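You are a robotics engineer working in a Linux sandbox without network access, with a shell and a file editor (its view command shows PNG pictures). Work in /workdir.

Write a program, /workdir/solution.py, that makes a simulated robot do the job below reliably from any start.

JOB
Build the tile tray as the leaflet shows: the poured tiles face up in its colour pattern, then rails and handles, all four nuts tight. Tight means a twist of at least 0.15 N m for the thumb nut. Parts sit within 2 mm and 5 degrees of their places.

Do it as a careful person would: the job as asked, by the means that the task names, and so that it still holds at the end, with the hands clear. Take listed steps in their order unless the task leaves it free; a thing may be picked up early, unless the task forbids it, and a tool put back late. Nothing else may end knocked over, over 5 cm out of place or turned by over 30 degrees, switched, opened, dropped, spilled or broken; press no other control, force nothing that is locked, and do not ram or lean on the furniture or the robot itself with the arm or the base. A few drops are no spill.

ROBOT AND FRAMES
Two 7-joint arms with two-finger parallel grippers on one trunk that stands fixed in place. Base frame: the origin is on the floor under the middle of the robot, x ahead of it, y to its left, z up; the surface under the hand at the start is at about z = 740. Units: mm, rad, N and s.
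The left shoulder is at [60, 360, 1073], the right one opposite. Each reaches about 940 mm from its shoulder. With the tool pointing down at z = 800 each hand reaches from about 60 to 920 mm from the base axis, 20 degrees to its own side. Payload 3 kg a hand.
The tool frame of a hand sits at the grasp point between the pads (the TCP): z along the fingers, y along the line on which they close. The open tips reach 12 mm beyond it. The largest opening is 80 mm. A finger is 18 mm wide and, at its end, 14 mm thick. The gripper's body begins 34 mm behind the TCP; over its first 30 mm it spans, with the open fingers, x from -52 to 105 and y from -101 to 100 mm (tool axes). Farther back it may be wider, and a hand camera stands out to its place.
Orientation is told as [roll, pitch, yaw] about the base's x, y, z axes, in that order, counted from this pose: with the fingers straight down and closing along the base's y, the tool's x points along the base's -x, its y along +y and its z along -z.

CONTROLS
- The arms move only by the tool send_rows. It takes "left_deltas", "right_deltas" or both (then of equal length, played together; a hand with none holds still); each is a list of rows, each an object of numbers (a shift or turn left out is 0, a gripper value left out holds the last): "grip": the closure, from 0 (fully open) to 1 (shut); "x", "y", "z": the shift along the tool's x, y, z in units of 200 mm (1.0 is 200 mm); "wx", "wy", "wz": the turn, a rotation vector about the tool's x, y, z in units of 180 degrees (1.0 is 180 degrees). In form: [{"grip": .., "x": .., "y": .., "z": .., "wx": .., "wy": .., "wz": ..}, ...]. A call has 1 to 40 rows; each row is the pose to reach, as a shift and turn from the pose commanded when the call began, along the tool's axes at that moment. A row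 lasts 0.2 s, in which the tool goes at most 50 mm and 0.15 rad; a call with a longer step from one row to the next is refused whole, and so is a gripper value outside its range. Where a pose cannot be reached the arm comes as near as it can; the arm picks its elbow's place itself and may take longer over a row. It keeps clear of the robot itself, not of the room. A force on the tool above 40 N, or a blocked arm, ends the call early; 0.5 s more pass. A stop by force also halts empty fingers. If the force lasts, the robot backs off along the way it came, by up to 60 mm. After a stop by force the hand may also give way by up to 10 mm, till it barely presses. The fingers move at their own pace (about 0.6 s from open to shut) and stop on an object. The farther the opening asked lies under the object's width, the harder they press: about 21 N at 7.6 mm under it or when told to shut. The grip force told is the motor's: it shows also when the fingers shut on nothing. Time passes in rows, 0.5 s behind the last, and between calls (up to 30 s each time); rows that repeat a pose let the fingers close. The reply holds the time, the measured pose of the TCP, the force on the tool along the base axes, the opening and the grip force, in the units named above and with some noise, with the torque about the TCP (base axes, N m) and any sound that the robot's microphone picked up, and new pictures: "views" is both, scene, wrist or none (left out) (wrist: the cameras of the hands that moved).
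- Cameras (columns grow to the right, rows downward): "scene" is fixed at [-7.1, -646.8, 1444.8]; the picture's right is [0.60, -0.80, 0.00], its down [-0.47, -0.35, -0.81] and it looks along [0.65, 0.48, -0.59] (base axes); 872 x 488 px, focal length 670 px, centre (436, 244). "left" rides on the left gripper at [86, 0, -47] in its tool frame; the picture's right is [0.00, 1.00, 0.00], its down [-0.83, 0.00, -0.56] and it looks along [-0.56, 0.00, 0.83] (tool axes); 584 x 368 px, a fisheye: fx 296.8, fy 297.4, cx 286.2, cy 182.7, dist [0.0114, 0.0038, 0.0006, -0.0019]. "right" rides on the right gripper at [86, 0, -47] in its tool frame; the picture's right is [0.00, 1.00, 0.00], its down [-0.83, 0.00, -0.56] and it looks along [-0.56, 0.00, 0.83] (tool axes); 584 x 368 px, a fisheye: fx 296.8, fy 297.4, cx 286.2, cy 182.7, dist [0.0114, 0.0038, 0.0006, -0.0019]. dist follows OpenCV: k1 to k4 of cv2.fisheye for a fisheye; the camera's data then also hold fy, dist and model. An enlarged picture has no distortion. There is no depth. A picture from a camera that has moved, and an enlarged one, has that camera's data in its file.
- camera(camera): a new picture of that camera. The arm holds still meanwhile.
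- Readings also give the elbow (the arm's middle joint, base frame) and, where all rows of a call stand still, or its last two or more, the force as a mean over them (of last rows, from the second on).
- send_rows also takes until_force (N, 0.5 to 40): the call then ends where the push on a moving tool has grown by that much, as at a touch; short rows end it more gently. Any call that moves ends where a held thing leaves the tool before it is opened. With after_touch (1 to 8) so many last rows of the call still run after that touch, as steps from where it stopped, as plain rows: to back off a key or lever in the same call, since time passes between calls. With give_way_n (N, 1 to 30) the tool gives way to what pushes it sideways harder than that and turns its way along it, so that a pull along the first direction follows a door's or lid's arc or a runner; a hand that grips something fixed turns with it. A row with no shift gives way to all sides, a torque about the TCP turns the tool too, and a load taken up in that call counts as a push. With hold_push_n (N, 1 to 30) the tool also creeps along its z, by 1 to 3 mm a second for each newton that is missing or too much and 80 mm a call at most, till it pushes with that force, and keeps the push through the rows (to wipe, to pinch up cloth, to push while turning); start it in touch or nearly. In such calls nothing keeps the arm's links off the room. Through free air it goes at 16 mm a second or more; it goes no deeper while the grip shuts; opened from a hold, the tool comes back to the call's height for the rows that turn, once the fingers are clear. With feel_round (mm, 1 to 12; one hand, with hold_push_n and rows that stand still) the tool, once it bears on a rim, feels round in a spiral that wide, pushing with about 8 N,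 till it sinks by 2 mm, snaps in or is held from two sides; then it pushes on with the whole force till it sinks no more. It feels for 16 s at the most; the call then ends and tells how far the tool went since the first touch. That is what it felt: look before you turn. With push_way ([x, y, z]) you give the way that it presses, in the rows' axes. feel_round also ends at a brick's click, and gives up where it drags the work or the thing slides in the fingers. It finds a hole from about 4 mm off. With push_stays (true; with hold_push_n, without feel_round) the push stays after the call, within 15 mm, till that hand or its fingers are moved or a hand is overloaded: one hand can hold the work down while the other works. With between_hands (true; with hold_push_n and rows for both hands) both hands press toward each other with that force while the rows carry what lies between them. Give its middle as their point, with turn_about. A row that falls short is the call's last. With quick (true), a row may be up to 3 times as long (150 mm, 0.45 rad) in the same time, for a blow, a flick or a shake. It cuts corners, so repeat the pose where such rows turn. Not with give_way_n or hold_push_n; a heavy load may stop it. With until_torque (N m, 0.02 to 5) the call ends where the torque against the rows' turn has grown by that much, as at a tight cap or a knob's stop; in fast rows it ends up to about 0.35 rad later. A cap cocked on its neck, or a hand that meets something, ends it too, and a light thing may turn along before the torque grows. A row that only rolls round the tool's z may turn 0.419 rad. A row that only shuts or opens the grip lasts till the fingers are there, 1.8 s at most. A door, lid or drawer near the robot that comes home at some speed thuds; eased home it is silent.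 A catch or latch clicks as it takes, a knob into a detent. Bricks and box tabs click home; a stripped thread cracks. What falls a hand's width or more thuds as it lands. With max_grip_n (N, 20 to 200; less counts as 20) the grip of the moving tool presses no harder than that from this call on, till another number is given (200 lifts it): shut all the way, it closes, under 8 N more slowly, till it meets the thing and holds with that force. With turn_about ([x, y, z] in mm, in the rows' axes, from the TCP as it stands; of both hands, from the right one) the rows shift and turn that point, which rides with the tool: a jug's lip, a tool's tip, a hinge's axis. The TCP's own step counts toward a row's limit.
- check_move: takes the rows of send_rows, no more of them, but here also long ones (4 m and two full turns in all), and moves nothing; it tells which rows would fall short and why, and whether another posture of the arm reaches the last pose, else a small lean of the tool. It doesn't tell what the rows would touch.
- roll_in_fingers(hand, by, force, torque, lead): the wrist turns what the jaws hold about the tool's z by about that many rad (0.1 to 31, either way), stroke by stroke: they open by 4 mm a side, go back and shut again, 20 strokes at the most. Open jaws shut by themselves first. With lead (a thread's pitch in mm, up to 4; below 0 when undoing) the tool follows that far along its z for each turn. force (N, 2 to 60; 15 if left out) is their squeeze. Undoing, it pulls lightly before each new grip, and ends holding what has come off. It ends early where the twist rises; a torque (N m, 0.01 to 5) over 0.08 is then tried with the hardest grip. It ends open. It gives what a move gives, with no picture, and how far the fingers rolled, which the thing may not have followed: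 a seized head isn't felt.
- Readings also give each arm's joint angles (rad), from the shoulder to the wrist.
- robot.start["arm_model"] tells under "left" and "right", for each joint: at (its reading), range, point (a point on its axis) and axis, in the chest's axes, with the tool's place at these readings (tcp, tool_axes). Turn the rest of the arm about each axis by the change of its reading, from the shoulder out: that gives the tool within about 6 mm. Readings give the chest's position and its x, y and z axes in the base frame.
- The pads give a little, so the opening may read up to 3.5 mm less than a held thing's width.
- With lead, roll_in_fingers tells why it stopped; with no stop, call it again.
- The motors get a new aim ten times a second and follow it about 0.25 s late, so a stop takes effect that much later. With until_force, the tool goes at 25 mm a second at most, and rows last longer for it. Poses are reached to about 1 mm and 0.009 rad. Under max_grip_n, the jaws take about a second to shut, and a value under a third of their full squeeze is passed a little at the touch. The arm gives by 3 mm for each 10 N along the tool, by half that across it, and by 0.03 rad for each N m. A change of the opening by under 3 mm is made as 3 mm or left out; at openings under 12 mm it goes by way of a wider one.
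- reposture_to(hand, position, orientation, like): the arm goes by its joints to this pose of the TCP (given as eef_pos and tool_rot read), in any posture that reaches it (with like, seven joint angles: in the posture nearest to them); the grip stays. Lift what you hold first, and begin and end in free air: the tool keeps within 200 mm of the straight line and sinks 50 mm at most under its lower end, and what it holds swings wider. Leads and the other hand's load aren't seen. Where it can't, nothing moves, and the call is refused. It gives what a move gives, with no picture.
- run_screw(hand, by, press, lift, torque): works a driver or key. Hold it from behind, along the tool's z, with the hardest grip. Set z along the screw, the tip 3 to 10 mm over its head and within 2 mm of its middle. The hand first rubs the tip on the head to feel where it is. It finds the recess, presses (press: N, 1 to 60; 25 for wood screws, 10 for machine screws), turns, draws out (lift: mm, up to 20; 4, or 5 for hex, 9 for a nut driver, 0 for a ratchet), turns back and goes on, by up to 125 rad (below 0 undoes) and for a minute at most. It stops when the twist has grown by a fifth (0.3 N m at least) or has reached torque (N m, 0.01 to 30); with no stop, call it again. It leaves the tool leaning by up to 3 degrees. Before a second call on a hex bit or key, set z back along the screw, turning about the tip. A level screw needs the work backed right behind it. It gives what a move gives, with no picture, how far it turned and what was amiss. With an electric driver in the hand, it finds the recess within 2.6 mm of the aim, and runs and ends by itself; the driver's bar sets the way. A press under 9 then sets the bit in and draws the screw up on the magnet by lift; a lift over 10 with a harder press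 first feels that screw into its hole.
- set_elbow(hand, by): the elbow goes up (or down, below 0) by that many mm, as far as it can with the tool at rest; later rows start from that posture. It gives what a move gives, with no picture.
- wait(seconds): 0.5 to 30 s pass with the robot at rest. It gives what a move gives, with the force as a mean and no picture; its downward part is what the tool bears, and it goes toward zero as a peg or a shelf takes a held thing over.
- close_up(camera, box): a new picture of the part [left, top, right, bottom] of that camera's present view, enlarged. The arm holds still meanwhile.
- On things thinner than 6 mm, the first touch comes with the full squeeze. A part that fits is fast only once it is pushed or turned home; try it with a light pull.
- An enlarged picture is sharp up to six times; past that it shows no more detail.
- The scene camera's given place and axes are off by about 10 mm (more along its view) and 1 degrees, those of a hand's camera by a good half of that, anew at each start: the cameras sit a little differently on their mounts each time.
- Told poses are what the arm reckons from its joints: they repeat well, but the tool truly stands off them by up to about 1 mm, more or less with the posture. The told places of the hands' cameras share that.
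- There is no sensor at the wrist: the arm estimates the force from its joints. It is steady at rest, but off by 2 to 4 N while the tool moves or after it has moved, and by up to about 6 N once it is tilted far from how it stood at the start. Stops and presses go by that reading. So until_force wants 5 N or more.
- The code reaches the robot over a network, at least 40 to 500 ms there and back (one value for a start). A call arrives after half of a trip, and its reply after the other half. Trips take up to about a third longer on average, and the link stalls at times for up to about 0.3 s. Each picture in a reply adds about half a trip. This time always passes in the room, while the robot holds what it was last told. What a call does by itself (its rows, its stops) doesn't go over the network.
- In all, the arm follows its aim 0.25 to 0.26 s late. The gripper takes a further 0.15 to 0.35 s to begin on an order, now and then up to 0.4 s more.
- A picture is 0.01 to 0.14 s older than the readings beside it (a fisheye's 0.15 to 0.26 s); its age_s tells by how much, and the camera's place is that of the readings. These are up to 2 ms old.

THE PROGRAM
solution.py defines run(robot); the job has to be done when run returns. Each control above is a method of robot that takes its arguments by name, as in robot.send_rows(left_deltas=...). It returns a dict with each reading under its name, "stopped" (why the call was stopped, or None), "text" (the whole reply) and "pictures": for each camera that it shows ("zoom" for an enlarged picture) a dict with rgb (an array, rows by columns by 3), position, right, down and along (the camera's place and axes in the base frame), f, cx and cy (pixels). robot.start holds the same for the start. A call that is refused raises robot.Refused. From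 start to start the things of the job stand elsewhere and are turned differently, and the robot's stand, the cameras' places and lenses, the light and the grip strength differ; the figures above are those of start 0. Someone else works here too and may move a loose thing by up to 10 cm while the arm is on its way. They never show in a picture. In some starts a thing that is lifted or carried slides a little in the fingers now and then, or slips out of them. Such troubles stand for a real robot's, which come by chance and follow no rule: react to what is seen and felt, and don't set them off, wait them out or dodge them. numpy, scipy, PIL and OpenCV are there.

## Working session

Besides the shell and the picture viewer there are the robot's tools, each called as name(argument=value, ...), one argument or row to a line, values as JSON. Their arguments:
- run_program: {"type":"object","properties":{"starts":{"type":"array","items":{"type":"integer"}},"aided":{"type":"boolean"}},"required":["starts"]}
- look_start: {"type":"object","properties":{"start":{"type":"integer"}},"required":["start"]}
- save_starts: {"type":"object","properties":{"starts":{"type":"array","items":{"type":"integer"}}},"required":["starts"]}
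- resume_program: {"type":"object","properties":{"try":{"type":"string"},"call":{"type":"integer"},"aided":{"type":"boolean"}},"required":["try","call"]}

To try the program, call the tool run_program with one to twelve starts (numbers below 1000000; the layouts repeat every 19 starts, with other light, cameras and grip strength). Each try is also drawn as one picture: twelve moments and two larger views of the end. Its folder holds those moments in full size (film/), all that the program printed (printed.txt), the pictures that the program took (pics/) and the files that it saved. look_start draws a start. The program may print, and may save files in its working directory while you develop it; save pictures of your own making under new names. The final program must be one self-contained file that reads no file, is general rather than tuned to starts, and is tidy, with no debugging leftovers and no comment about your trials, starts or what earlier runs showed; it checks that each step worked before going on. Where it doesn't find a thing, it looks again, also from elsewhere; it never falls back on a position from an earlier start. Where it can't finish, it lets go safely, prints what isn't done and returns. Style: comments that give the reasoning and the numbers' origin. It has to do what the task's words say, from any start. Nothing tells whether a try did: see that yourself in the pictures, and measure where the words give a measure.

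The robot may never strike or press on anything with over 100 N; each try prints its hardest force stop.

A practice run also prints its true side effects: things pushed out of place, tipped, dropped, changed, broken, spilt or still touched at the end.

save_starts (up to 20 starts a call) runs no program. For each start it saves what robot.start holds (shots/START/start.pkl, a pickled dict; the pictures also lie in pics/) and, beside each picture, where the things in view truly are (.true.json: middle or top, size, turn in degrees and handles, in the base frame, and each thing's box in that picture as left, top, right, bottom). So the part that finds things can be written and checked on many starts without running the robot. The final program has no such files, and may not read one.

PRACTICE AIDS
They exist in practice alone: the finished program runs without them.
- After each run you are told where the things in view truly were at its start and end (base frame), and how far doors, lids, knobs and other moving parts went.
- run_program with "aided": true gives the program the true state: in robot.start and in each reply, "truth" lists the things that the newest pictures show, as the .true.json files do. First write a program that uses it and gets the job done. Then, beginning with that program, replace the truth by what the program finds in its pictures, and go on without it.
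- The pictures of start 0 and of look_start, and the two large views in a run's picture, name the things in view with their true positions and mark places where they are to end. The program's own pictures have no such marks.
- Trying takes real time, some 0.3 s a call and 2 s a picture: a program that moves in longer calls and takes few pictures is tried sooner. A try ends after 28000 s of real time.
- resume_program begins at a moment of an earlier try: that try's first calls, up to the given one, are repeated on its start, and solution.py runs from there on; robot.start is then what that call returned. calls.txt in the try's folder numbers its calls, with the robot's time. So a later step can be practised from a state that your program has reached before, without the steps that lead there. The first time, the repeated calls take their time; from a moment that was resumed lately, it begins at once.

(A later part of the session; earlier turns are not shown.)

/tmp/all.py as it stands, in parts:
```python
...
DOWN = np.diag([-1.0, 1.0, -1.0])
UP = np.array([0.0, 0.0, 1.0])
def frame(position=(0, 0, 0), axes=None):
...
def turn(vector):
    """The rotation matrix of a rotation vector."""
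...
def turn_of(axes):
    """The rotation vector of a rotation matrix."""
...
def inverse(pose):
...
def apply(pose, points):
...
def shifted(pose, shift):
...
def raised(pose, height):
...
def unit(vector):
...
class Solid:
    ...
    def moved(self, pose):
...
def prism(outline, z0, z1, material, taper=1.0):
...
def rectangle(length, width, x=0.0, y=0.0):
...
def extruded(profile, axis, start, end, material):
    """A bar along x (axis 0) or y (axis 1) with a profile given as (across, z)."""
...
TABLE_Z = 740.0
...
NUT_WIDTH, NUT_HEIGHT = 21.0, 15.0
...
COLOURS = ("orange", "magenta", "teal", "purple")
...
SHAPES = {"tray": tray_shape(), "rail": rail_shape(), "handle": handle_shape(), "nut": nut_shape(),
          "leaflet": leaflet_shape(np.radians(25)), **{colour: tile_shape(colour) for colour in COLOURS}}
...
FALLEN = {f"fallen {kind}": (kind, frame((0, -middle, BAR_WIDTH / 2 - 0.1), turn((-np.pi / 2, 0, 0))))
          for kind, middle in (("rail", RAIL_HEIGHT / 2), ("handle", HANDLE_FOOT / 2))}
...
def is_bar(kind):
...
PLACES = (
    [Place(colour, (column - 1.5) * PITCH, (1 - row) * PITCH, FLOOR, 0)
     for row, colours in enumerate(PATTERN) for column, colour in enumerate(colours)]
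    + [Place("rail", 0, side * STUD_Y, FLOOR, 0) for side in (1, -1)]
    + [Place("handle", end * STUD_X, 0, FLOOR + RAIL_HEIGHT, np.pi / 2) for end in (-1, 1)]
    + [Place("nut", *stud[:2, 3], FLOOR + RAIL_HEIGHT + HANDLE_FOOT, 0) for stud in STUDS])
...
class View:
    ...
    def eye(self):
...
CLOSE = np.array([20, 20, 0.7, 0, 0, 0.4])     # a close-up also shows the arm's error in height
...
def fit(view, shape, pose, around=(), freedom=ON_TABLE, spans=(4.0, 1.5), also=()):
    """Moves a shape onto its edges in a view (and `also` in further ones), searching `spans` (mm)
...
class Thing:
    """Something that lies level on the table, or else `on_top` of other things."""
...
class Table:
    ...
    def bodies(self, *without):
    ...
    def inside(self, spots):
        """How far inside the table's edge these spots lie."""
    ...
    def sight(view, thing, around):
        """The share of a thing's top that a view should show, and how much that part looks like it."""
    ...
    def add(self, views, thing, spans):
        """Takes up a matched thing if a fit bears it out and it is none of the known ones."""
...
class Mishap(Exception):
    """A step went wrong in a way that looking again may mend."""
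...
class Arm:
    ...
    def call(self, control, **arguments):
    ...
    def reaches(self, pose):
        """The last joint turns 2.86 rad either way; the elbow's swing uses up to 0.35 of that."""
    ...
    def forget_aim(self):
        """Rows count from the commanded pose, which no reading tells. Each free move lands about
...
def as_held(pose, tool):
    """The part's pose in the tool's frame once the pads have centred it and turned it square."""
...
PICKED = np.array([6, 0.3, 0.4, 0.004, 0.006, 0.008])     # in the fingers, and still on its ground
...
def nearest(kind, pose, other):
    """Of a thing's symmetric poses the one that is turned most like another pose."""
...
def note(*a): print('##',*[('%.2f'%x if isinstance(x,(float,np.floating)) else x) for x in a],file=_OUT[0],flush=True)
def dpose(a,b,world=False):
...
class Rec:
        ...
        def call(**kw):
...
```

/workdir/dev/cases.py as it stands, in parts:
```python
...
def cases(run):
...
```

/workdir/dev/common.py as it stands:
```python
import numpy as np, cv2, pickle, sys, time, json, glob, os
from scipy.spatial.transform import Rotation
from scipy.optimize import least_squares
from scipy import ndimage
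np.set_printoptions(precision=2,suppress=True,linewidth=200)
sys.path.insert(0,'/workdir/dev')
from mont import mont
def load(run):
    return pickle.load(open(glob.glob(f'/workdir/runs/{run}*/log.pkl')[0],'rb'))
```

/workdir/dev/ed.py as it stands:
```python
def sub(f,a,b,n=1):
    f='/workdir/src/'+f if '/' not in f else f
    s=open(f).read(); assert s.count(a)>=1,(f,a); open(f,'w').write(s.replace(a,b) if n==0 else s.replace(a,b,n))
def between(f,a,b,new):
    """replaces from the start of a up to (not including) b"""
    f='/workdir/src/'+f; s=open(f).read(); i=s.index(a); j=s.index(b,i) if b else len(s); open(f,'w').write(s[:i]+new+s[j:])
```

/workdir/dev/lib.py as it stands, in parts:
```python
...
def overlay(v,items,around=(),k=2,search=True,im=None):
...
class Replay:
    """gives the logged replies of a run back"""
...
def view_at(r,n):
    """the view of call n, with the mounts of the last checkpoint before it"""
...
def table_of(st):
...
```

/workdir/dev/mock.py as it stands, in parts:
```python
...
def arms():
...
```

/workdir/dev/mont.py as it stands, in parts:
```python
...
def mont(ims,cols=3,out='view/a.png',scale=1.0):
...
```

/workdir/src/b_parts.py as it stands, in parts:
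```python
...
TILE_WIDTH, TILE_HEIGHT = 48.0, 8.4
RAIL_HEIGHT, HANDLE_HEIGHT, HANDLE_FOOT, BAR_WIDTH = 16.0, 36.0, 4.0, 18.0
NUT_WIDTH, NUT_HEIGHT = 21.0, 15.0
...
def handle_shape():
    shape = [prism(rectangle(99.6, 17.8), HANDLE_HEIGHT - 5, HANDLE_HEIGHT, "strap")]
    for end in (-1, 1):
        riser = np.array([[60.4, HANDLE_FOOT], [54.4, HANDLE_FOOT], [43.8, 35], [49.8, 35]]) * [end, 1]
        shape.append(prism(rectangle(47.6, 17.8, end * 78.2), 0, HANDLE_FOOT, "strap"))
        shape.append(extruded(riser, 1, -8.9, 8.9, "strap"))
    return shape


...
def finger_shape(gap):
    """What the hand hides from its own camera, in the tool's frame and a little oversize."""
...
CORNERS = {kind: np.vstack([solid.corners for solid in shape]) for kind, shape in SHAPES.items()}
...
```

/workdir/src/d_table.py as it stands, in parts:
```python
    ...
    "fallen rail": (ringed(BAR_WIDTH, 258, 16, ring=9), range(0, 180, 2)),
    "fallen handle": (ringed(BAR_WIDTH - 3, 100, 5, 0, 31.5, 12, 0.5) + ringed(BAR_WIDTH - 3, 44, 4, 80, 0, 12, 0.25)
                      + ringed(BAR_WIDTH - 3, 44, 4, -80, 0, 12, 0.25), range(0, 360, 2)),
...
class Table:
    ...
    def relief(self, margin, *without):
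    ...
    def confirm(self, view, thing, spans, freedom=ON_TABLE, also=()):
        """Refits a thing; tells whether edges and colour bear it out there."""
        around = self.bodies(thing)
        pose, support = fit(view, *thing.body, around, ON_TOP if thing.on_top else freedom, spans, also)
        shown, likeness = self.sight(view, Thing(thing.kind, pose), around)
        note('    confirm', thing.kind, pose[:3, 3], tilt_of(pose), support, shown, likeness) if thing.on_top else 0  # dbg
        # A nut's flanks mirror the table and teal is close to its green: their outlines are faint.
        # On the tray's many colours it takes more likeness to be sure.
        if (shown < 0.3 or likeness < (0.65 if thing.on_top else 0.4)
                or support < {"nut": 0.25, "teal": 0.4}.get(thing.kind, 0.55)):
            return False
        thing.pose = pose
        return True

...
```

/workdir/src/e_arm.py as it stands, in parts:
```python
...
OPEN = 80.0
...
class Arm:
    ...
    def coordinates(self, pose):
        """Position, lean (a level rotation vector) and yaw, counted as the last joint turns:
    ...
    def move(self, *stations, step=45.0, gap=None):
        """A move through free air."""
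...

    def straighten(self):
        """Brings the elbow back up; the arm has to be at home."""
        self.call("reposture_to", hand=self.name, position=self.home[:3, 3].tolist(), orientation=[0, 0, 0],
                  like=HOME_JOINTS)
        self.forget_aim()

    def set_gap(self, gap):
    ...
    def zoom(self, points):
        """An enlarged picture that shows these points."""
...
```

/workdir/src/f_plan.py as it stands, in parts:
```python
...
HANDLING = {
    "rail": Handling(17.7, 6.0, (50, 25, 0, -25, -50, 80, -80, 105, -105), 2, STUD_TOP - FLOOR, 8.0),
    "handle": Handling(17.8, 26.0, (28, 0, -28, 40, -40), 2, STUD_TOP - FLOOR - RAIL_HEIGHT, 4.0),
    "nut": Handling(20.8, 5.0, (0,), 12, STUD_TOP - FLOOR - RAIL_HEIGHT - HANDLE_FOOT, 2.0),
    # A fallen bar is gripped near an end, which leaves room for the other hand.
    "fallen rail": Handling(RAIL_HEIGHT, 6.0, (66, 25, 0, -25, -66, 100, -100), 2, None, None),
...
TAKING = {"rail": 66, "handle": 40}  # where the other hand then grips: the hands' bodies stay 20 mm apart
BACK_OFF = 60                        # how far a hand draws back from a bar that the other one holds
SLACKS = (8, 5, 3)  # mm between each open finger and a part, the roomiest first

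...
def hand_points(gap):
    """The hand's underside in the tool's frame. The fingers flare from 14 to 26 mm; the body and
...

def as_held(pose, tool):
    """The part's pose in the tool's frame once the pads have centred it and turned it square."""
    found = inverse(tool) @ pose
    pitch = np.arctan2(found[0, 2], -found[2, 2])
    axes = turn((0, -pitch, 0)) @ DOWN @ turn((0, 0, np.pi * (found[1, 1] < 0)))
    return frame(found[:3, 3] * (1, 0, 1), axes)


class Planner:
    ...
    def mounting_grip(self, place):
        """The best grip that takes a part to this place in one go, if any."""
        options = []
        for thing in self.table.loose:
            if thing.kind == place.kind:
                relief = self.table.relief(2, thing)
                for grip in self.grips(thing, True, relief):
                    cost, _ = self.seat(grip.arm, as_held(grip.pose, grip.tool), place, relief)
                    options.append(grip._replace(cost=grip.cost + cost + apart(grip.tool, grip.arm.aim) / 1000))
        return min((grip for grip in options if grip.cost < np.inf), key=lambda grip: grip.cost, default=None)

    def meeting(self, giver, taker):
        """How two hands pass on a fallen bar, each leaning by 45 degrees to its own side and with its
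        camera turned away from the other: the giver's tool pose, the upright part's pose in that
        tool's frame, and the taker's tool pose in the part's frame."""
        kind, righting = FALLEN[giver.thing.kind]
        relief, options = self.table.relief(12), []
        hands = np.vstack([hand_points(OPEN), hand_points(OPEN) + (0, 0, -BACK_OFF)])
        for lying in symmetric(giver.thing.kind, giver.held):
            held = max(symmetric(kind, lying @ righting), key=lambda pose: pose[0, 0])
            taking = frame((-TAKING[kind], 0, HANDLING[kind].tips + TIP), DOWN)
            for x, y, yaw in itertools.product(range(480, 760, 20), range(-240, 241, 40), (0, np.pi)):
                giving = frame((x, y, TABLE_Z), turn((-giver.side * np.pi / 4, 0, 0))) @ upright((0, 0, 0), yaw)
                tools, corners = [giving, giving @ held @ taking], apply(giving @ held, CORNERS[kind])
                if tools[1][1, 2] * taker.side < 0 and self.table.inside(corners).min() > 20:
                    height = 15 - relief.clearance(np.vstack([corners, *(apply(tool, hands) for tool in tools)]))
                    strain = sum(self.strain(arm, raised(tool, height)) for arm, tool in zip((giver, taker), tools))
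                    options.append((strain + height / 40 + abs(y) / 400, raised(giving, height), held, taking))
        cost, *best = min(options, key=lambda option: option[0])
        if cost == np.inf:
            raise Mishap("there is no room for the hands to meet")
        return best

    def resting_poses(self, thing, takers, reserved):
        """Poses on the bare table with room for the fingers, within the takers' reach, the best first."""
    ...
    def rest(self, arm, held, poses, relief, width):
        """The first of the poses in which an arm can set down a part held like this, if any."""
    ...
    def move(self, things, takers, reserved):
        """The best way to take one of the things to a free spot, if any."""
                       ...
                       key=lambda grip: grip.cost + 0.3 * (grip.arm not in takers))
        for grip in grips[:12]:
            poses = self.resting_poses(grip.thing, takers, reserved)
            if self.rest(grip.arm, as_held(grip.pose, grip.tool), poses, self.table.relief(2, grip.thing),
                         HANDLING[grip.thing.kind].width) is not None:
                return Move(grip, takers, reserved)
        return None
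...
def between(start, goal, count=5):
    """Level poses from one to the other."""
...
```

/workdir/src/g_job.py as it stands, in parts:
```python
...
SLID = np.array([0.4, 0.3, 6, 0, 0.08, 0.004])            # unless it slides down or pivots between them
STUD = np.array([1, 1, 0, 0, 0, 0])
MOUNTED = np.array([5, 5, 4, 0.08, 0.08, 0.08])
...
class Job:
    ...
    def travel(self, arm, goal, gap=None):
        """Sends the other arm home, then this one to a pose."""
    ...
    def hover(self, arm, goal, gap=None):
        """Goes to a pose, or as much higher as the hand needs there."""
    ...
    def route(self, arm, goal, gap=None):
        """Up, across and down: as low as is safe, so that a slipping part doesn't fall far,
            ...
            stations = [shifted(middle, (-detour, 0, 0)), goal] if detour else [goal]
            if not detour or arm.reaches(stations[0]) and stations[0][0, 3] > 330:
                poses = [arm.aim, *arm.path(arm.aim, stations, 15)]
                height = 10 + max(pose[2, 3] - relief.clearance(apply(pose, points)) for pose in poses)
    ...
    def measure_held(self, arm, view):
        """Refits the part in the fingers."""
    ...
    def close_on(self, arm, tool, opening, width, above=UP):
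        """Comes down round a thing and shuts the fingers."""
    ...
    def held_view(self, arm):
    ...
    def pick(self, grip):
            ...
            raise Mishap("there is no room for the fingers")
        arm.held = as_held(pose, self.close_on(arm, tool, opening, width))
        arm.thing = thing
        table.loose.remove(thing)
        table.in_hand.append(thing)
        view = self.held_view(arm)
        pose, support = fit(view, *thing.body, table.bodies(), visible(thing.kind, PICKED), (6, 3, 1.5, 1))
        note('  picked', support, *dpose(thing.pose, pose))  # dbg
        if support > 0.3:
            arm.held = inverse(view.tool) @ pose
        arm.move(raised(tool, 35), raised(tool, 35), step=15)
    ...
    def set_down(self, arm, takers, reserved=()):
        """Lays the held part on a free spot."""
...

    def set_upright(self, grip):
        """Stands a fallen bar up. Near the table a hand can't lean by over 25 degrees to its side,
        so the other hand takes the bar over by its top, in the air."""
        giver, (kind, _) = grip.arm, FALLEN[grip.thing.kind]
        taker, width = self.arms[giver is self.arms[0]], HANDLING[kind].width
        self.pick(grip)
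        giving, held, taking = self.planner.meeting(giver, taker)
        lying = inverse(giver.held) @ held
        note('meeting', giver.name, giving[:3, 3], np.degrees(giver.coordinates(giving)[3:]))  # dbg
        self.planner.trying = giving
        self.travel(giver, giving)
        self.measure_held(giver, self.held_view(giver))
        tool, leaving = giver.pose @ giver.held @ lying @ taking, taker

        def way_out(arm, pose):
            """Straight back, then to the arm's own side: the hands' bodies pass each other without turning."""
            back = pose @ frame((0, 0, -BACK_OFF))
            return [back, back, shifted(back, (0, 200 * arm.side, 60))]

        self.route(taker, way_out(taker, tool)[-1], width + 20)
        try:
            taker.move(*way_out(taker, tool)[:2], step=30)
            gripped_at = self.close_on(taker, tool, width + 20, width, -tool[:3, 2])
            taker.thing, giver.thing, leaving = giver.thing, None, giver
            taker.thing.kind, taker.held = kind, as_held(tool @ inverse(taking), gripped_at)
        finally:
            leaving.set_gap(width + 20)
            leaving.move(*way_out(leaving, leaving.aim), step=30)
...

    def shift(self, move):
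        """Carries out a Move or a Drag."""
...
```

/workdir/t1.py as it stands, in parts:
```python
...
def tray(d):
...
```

View /workdir/view/a.png

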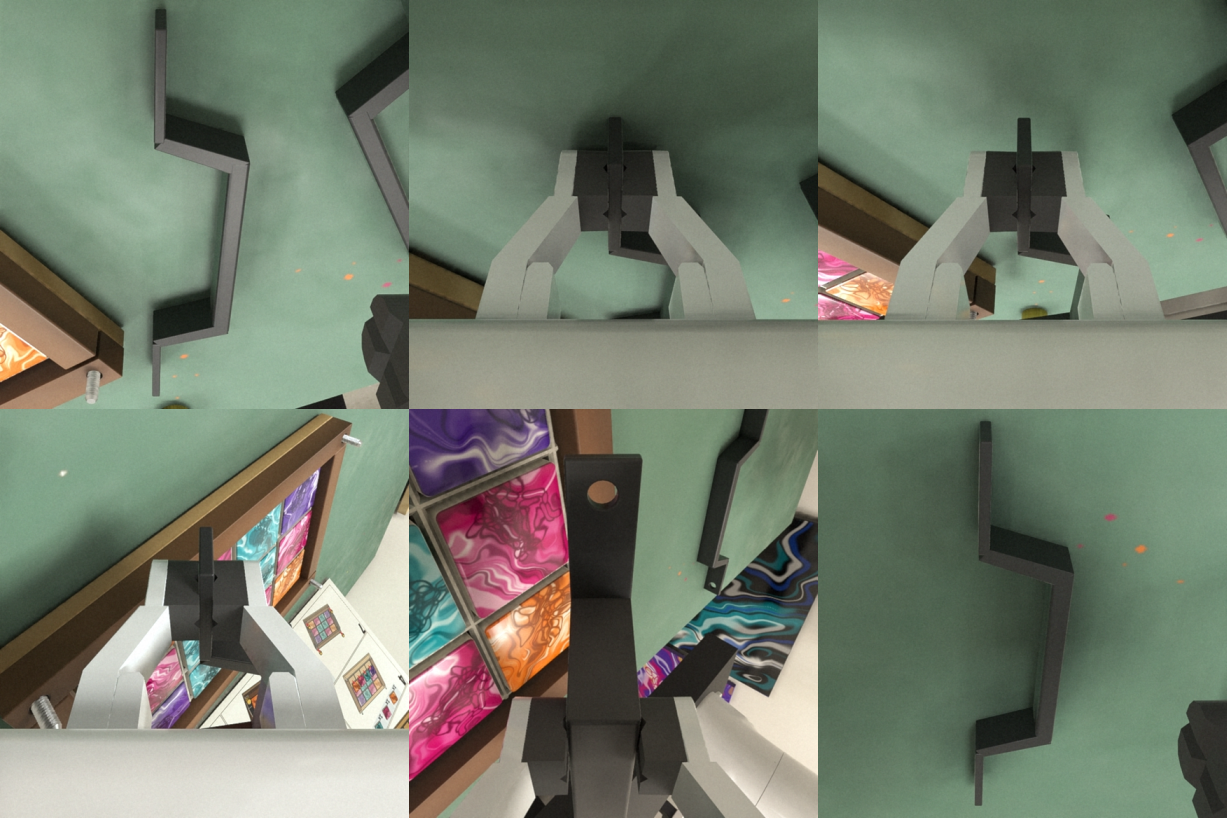

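```bash
cd /workdir && cat > /tmp/s6.py <<'EOF'
from lib import *
r=Replay('032_start312',442); ims=[]
for n,xy in ((507,(577,-147)),(538,(551,-274))):
    v,st=view_at(r,n); T=table_of(st); th=min(T.loose,key=lambda t:np.linalg.norm(t.pose[:2,3]-xy))
    pose,s=fit(v,*th.body,T.bodies(th),CLOSE,(3,1.5,1)); print(s,T.sight(v,Thing(th.kind,pose),T.bodies(th)))
    ims.append(overlay(v,[(SHAPES[th.kind],pose)],T.bodies(th),k=2)[:,350:800])
r=Replay('028_start309'); lines=open(r.dir+'trace.txt').read().split('\n')
i=[k for k,l in enumerate(lines) if "doesn't show in the fingers" in l][0]
print(*[l[:130] for l in lines[i-9:i]],sep='\n'); n=int(lines[i-2].split()[0]); v,st=view_at(r,n)
ims.append(cv2.resize(v.rgb[...,::-1],None,fx=1,fy=1))
mont(ims,3,scale=0.8)
EOF
dev/py /tmp/s6.py
```

```text
0.620253164556962 (np.float64(0.48), np.float32(0.7916667))
0.5192743764172335 (np.float64(0.49333333333333335), np.float32(1.0))
360 send_rows right=1 (0.8) 440.0 [867.2, -339.7, 887.9] [-0.18, 0.002, 1.484] [-0.6, 0.6, 3.1] 34.0 0.1
361 send_rows right=4 (0.8) 441.5 [868.4, -339.2, 797.6] [-0.18, 0.002, 1.484] [-2.4, 0.0, 1.7] 34.0 0.1
362 send_rows right=3 until=9 (0.8) 442.8 [868.0, -339.3, 777.7] [-0.18, 0.002, 1.484] [-1.8, -0.3, 2.2] 34.0 0.1
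363 send_rows right=1 (0.7) 444.1 [868.0, -339.3, 777.9] [-0.18, 0.002, 1.484] [-1.7, -0.3, 1.9] 17.8 37.7
364 close_up camer=right box=[187, 0, 404, 368] (0.8)
##   picked 0.23 [ 0.01 -0.08  0.01] [ 0. -0.  2.]
365 send_rows right=4 (1.1) 445.6 [868.1, -339.8, 812.8] [-0.18, 0.002, 1.484] [-0.3, -0.5, 0.1] 17.8 38.1
366 close_up camer=right box=[187, 0, 404, 368] (0.9)
##   held 0.25 0.24 [ 0.04 -0.12 -0.5 ] [  0. -10.  -1.]
```

View /workdir/view/a.png

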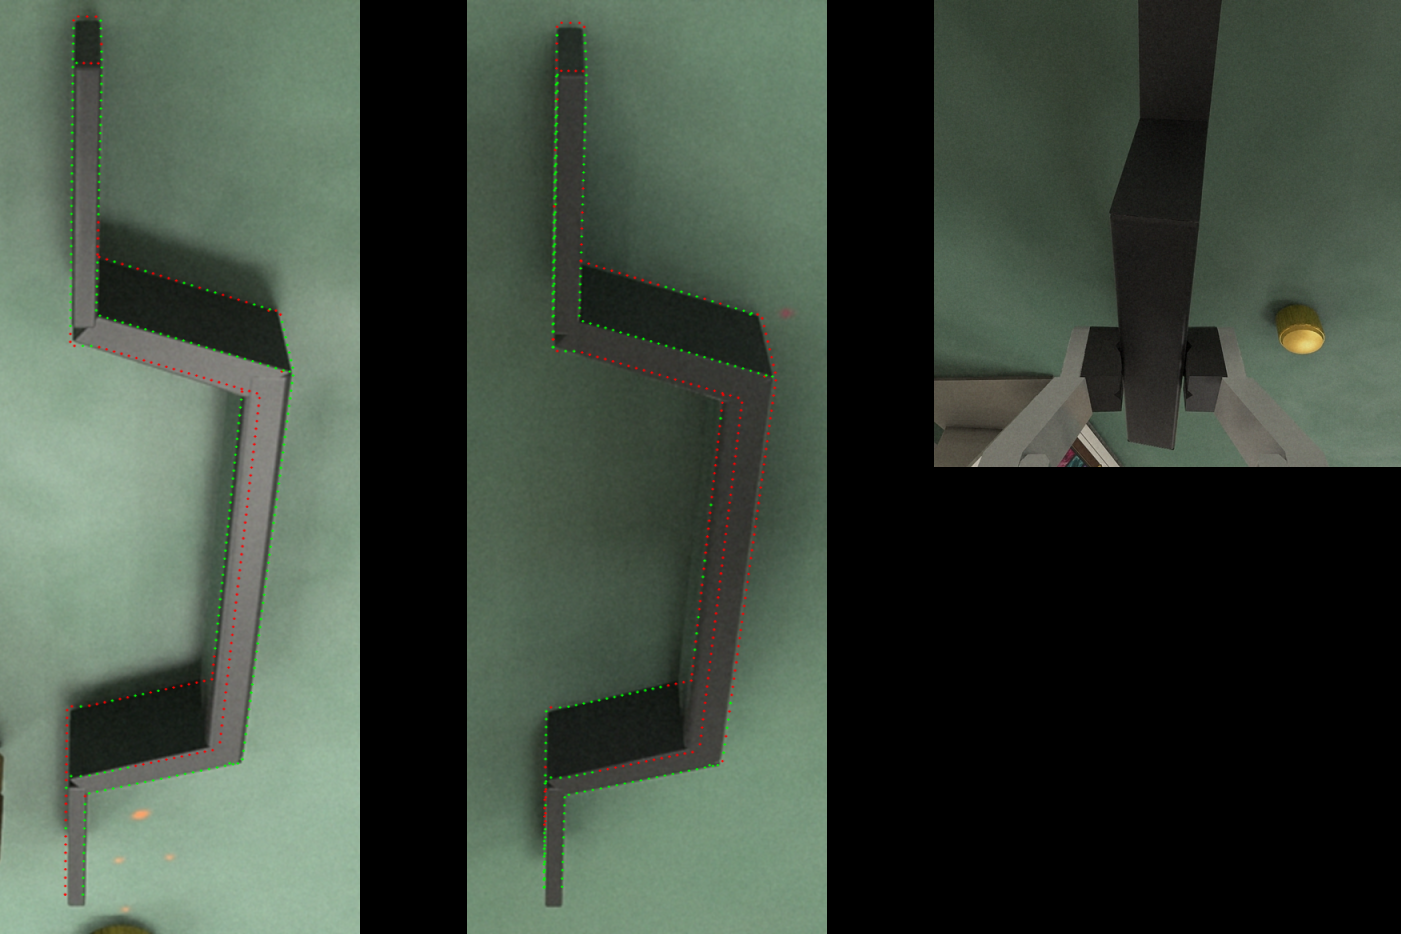

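```bash
cd /workdir && cat > /tmp/s7.py <<'EOF'
from lib import *
import re
def shape_of(p):
    H,t,L,F,ft,ro,ri,to,ti=p
    s=[prism(rectangle(2*L,17.8),H-t,H,"strap")]
    for e in(-1,1):
        s.append(prism(rectangle(F-ri,17.8,e*(F+ri)/2),0,ft,"strap"))
        s.append(extruded(np.array([[ro,ft],[ri,ft],[ti,H-1],[to,H-1]])*[e,1],1,-8.9,8.9,"strap"))
    return s
r=Replay('032_start312',442); lines=open(r.dir+'trace.txt').read().split('\n'); cases=[]
for i,l in enumerate(lines):
    if l.startswith('## pick fallen') or l.startswith('## pick handle'):
        n=[int(x.split()[0]) for x in lines[i:] if re.match(r'\d+ close_up',x)][0]
        v,st=view_at(r,n); w=l.replace('[',' ').replace(']',' ').split(); k=w.index('740.')
        xy=np.array(w[k-2:k],float); T=table_of(st); c=[t for t in T.loose if 'handle' in t.kind and np.linalg.norm(t.pose[:2,3]-xy)<3]
        if c: th=c[0]; pose,s=fit(v,*th.body,(),CLOSE,(3,1.5,1)); cases.append((v,pose,FALLEN[th.kind][1] if th.kind in FALLEN else np.eye(4)))
print(len(cases))
p=np.array([36,5,49.8,102,4,60.4,54.4,49.8,43.8])
def score(p):
    sh=shape_of(p); out=[]
    for v,pose,m in cases: out.append(fit(v,[s.moved(m) for s in sh],pose,(),CLOSE,(1.5,1))[1])
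    return np.array(out)
best=score(p); print(best)
for step in (0.5,0.5,0.3,0.3):
    for k in range(9):
        for d in(-step,step):
            q=p.copy(); q[k]+=d; s=score(q)
            if s.mean()>best.mean()+0.003: p,best=q,s; break
    print(p,best)
# rolled grip
r=Replay('028_start309'); v,st=view_at(r,366); a=st['arms'][1]
T=table_of(st); th=min((t for t in T.loose if t.kind=='handle'),key=lambda t:np.linalg.norm(t.pose[:2,3]-v.tool[:2,3]))
v0,_=view_at(r,364); pose=nearest('handle',th.pose,v0.tool@frame(axes=DOWN)); sq=as_held(pose,v0.tool)
for roll in (-0.18,-0.12,-0.06,0,0.06,0.12,0.18):
    h=sq@frame((0,0,33.5))@frame(axes=turn((roll,0,0)))@frame((0,0,-33.5))
    print(roll,fit(v0,SHAPES['handle'],v0.tool@h,(),PICKED,(6,3,1.5,1))[1],fit(v,SHAPES['handle'],v.tool@h,(),PICKED,(6,3,1.5,1))[1])
print(turn_of((inverse(sq)@inverse(v0.tool)@pose)[:3,:3]))
EOF
time dev/py /tmp/s7.py
```

```text
Traceback (most recent call last):
  File "/tmp/s7.py", line 14, in <module>
    v,st=view_at(r,n); w=l.replace('[',' ').replace(']',' ').split(); k=w.index('740.')
         ~~~~~~~^^^^^
  File "/workdir/dev/lib.py", line 57, in view_at
    st=r.states[max(k for k in r.states if k<n)]; h=r.log[n][1]['camera']; a=st['arms'][h=='right']
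                ~~~^^^^^^^^^^^^^^^^^^^^^^^^^^^^
ValueError: max() iterable argument is empty

real	0m0.405s
user	0m0.535s
sys	0m0.065s
```

```bash
cd /workdir && sed -i "s/^        v,st=view_at(r,n); w=l/        if n<min(r.states): continue\n        v,st=view_at(r,n); w=l/" /tmp/s7.py && time dev/py /tmp/s7.py
```

```text
5
[0.68 0.57 0.61 0.98 0.95]
[ 35.5   5.   49.8 101.5   4.   59.9  53.9  49.8  43.3] [0.74 0.72 0.66 0.98 1.  ]
[ 35.5   5.   50.3 101.5   4.   59.9  53.9  49.8  42.8] [0.76 0.73 0.68 0.97 1.  ]
[ 35.5   5.   50.  101.5   4.   59.9  53.9  49.8  42.8] [0.76 0.74 0.68 0.98 1.  ]
[ 35.5   5.   50.  101.5   4.   59.9  53.9  49.8  42.8] [0.76 0.74 0.68 0.98 1.  ]
-0.18 0.2785234899328859 0.2684563758389262
-0.12 0.2186046511627907 0.21962616822429906
-0.06 0.2186046511627907 0.2336448598130841
0 0.2347417840375587 0.2336448598130841
0.06 0.2837209302325581 0.28837209302325584
0.12 0.5255813953488372 0.5209302325581395
0.18 0.8249158249158249 0.8926174496644296
[ 0.18 -0.    0.  ]
real	0m4.998s
user	0m5.131s
sys	0m0.047s
```

```bash
cd /workdir && cat > /tmp/e4.py <<'EOF'
from ed import *
sub('b_parts.py','= 16.0, 36.0, 4.0, 18.0','= 16.0, 35.5, 4.0, 18.0')
sub('b_parts.py','rectangle(99.6, 17.8)','rectangle(100, 17.8)')
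sub('b_parts.py','[[60.4, HANDLE_FOOT], [54.4, HANDLE_FOOT], [43.8, 35], [49.8, 35]]','[[59.9, HANDLE_FOOT], [53.9, HANDLE_FOOT], [42.8, 34.5], [49.8, 34.5]]')
sub('b_parts.py','end * 78.2','end * 77.7')
sub('d_table.py','BAR_WIDTH - 3, 100, 5, 0, 31.5,','BAR_WIDTH - 1, 100, 5, 0, 31,')
sub('d_table.py','BAR_WIDTH - 3, 44','BAR_WIDTH - 1, 44',0)
sub('d_table.py','''        # A nut's flanks mirror the table and teal is close to its green: their outlines are faint.
''','''        # A nut's flanks mirror the table, teal is close to its green, and a fallen handle has
        # many edges between black and black: their outlines are faint.
''')
sub('d_table.py','{"nut": 0.25, "teal": 0.4}','{"nut": 0.25, "teal": 0.4, "fallen handle": 0.45}')
sub('f_plan.py','def as_held(pose, tool):','def as_held(kind, pose, tool):')
sub('f_plan.py','''    found = inverse(tool) @ pose
    pitch''','''    found = inverse(tool) @ pose
    if kind == "handle" and abs(found[1, 2]) > 0.1:  # held by the edges of its thin top, it keeps a roll
        return found
    pitch''')
sub('f_plan.py','as_held(grip.pose, grip.tool), place','as_held(place.kind, grip.pose, grip.tool), place')
sub('f_plan.py','''            poses = self.resting_poses(grip.thing, takers, reserved)
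            if self.rest(grip.arm, as_held(grip.pose, grip.tool), poses, self.table.relief(2, grip.thing),
                         HANDLING[grip.thing.kind].width) is not None:''','''            kind, poses = grip.thing.kind, self.resting_poses(grip.thing, takers, reserved)
            if self.rest(grip.arm, as_held(kind, grip.pose, grip.tool), poses, self.table.relief(2, grip.thing),
                         HANDLING[kind].width) is not None:''')
sub('g_job.py','as_held(pose, self.close_on','as_held(thing.kind, pose, self.close_on')
sub('g_job.py','''        table.in_hand.append(thing)
        view = self.held_view(arm)
''','''        table.in_hand.append(thing)
        if thing.kind == "fallen handle":  # the fingers hide all but the tip of its foot
            arm.move(raised(tool, 35), step=15)
            return
        view = self.held_view(arm)
''')
between('g_job.py','    def set_upright(self, grip):','    def shift(self, move):','''    def set_upright(self, grip):
        """Stands a fallen bar up. Near the table a hand can't lean by over 25 degrees to its side,
        so the other hand takes the bar over by its top, in the air."""
        giver, thing, (kind, _) = grip.arm, grip.thing, FALLEN[grip.thing.kind]
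        taker, width = self.arms[giver is self.arms[0]], HANDLING[kind].width
        self.pick(grip)
        giving, held, taking = self.planner.meeting(giver, taker)
        note('meeting', giver.name, giving[:3, 3], np.degrees(giver.coordinates(giving)[3:]))  # dbg
        self.planner.trying = giving
        self.travel(giver, giving)
        pose, leaving = giver.pose @ held, taker
        self.route(taker, taker.way_out(pose @ taking)[-1], width + 20)
        try:
            taker.move(*taker.way_out(pose @ taking)[:2], step=30)
            around = [*self.table.bodies(), (finger_shape(round(giver.gap)), giver.pose)]
            seen, support = fit(taker.zoom(apply(pose, CORNERS[kind])), SHAPES[kind], pose, around, OFFERED, (12, 6, 3, 1.5))
            note('  offered', support, *dpose(pose, seen))  # dbg
            pose = seen if support > 0.5 else pose
            taker.held = as_held(kind, pose, self.close_on(taker, pose @ taking, width + 20, width, pose[:3, 2]))
            thing.kind, taker.thing, giver.thing, leaving = kind, thing, None, giver
        finally:
            leaving.set_gap(width + 20)
            leaving.move(*leaving.way_out(leaving.aim), step=30)
        self.measure_held(taker, self.held_view(taker))
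        self.set_down(taker, self.arms)

''')
sub('g_job.py','''STUD = np.array''','''OFFERED = np.array([2, 8, 2, 0, 0.01, 0.08])             # by the other hand, in which it may have pivoted
STUD = np.array''')
sub('f_plan.py','''BACK_OFF = 60                        # how far a hand draws back from a bar that the other one holds
''','')
sub('f_plan.py','''        hands = np.vstack([hand_points(OPEN), hand_points(OPEN) + (0, 0, -BACK_OFF)])
''','')
sub('f_plan.py','apply(tool, hands) for','apply(tool, hand_points(OPEN)) for')
sub('e_arm.py','''    def straighten(self):''','''    def way_out(self, tool):
        """Stations that lead from a bar in the other hand: straight back, then to the arm's own side.
        The hands pass each other without turning."""
        back = tool @ frame((0, 0, -60))
        return [back, back, shifted(back, (0, 200 * self.side, 60))]

    def straighten(self):''')
EOF
dev/py /tmp/e4.py; grep -n "as_held" src/*.py dev/*.py | cut -c1-140; grep -B12 -A1 "MISHAP" runs/028_start306/trace.txt | cut -c1-150; grep -B9 -A1 -m1 "MISHAP" runs/028_start313/trace.txt | cut -c1-150
```

```text
src/f_plan.py:73:def as_held(kind, pose, tool):
src/f_plan.py:143:                    cost, _ = self.seat(grip.arm, as_held(place.kind, grip.pose, grip.tool), place, relief)
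src/f_plan.py:199:            if self.rest(grip.arm, as_held(kind, grip.pose, grip.tool), poses, self.table.relief(2, grip.thing),
src/g_job.py:300:        arm.held = as_held(thing.kind, pose, self.close_on(arm, tool, opening, width))
src/g_job.py:382:            taker.held = as_held(kind, pose, self.close_on(taker, pose @ taking, width + 20, width, pose[:3, 2]))
dev/cases.py:22:    kind=c['place'].kind; return as_held(np.eye(4),grip_poses(kind,True)[0][1])
dev/mock.py:14:        held=as_held(grip.pose,grip.tool); th=grip.thing
##   tray 0.73 [658.76 -19.6  739.69] 87.81 moved 0.46
##   seated 0.87 0.89 1.59 [ 0.34 -0.61 -0.8 ] [14. -6.  6.] 0.86
## === PLACE 9 teal
## checkpoint 272 real 361
## drag teal right [872.5  -87.22 740.  ] [-55.43 -22.96   0.  ] cost 2.78
273 send_rows right=15 (2.6) 342.9 [861.5, -76.7, 838.1] [-0.026, 0.45, -2.885] [-0.9, -0.6, 0.2] 80.1 0.0
274 camera camer=right (1.0)
275 close_up camer=right box=[239, 149, 380, 288] (0.8)
##   part True [877.62 -87.5  739.77] 30.58 moved [ 5.12 -0.28 -0.23]
276 send_rows right=1 (0.9) 345.0 [861.5, -76.7, 838.3] [-0.026, 0.45, -2.887] [-0.8, -0.8, 0.1] 0.0 22.7
277 send_rows right=3 (0.7) 346.2 [866.6, -77.7, 774.2] [-0.028, 0.45, -2.886] [-0.5, -1.0, 1.0] 0.0 22.4
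278 send_rows right=9 until=6 (1.3) 348.6 [866.9, -77.4, 756.7] [-0.026, 0.45, -2.887] [0.0, -0.7, 0.9] 0.0 22.8
## !!! MISHAP the fingertips didn't meet the part's top
279 wait secon=0.5 (0.6) 349.7 [866.8, -77.4, 756.5] [-0.026, 0.45, -2.887] [-0.1, -0.7, 1.0] 0.0 22.3
## pick rail right [ 456.59 -110.47  740.  ] cost -0.03 lean 0.00 swing 0.24
33 send_rows left_=15 (4.1) 66.0 [640.2, 540.0, 1069.8] [0.002, 0.0, 0.002] [1.8, 1.1, 0.9] 14.3 0.1
34 send_rows right=13 (1.8) 69.3 [455.9, -109.6, 868.3] [-0.003, -0.002, 1.548] [-0.8, 0.3, -0.2] 79.9 0.1
35 camera camer=right (2.6)
36 close_up camer=right box=[257, 0, 302, 281] (1.2)
##   part True [ 457.5  -110.56  740.25] 88.65 moved [ 0.91 -0.09  0.25]
37 send_rows right=1 (1.0) 72.0 [456.0, -109.9, 868.3] [-0.002, -0.002, 1.546] [-0.4, 0.2, 0.0] 34.0 0.1
38 send_rows right=3 (1.0) 73.3 [457.5, -110.7, 778.5] [-0.002, -0.002, 1.548] [-1.7, -0.1, -0.2] 34.0 0.2
39 send_rows right=3 until=9 (0.9) 74.9 [457.4, -110.0, 768.2] [-0.003, -0.002, 1.548] [-2.2, -0.4, -0.2] 34.0 0.0 stopped in row 3 (right hand): the 
## !!! MISHAP the fingers met something on their way down
40 wait secon=0.5 (0.7) 76.1 [457.6, -110.0, 768.3] [-0.003, -0.002, 1.548] [-2.0, -0.2, -0.2] 34.0 0.1
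```

```bash
cd /workdir && grep -A45 "MISHAP" runs/028_start306/trace.txt | grep "^##\|until=6" | head -9 | cut -c1-150; grep -A40 -m1 "MISHAP" runs/028_start313/trace.txt | grep "^##" | head -8 | cut -c1-150; sed -i 's/as_held(grip.pose,grip.tool)/as_held(grip.thing.kind,grip.pose,grip.tool)/' dev/mock.py; sed -i 's/as_held(np.eye(4)/as_held(kind,np.eye(4)/' dev/cases.py
```

```text
## !!! MISHAP the fingertips didn't meet the part's top
## survey True {}
## checkpoint 294 real 389
## pick teal right [902.55 -39.71 740.  ] cost 3.62 lean 37.24 swing 0.19
##   part True [902.78 -37.88 739.72] 25.03 moved [ 0.23  1.83 -0.28]
##   picked 0.54 [ 0.32 -0.04 -0.03] [-0. -0. -0.]
##   held 0.54 0.62 [-0.14 -0.12  0.48] [ 0. -9. -0.]
## set down teal [700. 220. 740.]
309 send_rows right=4 until=6 (1.3) 396.3 [672.7, 219.8, 756.3] [-0.003, 0.651, 3.14] [-0.2, -0.6, 2.9] 46.8 28.7
## !!! MISHAP the fingers met something on their way down
## survey True {}
## checkpoint 55 real 92
## tray move [572. -80. 740.] -178.80 ['rail']
## pick rail right [ 470.19 -195.49  740.  ] cost 0.01 lean 0.00 swing 0.29
##   part True [ 469.77 -196.65  740.24] 88.03 moved [-0.42 -1.16  0.24]
##   picked 0.92 [ 0.11  0.06 -0.08] [-0. -2. -4.]
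##   held 1.00 1.00 [ 0.   -0.01  0.65] [ 0. -3. -0.]
```

```bash
cd /workdir && cat > /tmp/e5.py <<'EOF'
from ed import *
sub('g_job.py','''            if not detour or arm.reaches(stations[0]) and stations[0][0, 3] > 330:
''','''            # A part isn't carried out over the table's edge, where a slip would lose it.
            allowed = self.table.inside(stations[0][:3, 3]) > 40 if arm.thing else stations[0][0, 3] > 330
            if not detour or allowed and arm.reaches(stations[0]):
''')
EOF
dev/py /tmp/e5.py; cat > dev/x12.py <<'EOF'
_line_up=Job.line_up; _dropped=set(); _rng=[]
DROP_AT=globals().get('DROP_AT',(1,4,6,9,11,12,13,14,15,16,18,19))
def line_up(job,arm,place):
    k=PLACES.index(place); T=job.table
    if not _rng: _rng.append(np.random.default_rng(int(T.tray.pose[0,3])))
    if k in DROP_AT and k not in _dropped:
        _dropped.add(k); rng=_rng[0]
        _,seat=job.planner.seat(arm,arm.held,place,T.relief(2),leeway=3)
        tool=seat@inverse(arm.held); back=unit((arm.aim-tool)[:3,3]*(1,1,0)); d=rng.choice([0,20,50,90,130])
        outward=unit(seat[:3,3]-apply(T.tray.pose,UP*place.z))
        goal=shifted(tool,outward*35*is_bar(place.kind)+UP*(36 if place.kind in COLOURS else HANDLING[place.kind].entry+14))
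        if d==0: job.hover(arm,goal); arm.set_gap(arm.gap+5)
        else:
            step=45 if place.kind in COLOURS else 25
            a=shifted(goal,back*(d+step)); a[2,3]=goal[2,3]=max(goal[2,3],TABLE_Z+51-(apply(tool,apply(arm.held,CORNERS[place.kind]))[:,2].min()-tool[2,3]))
            job.hover(arm,a); goal[2,3]=arm.aim[2,3]; arm.move(goal,step=step,gap=arm.gap+8)
        arm.set_gap(0); print('drop',k,place.kind,d,end='; '); note('DROP',k,d)
        raise Mishap('x')
    return _line_up(job,arm,place)
Job.line_up=line_up
def _tighten(job,arm,place):
    arm.call("roll_in_fingers", hand=arm.name, by=19, force=30, torque=0.25, lead=1.0)
    arm.call("roll_in_fingers", hand=arm.name, by=19, force=30, torque=0.25, lead=1.0)
    arm.forget_aim(); arm.set_gap(NUT_WIDTH+12); job.tight.add(place)
Job.tighten=_tighten
EOF
python3 dev/build.py with=dev/x12.py
```

```text
(no output)
```

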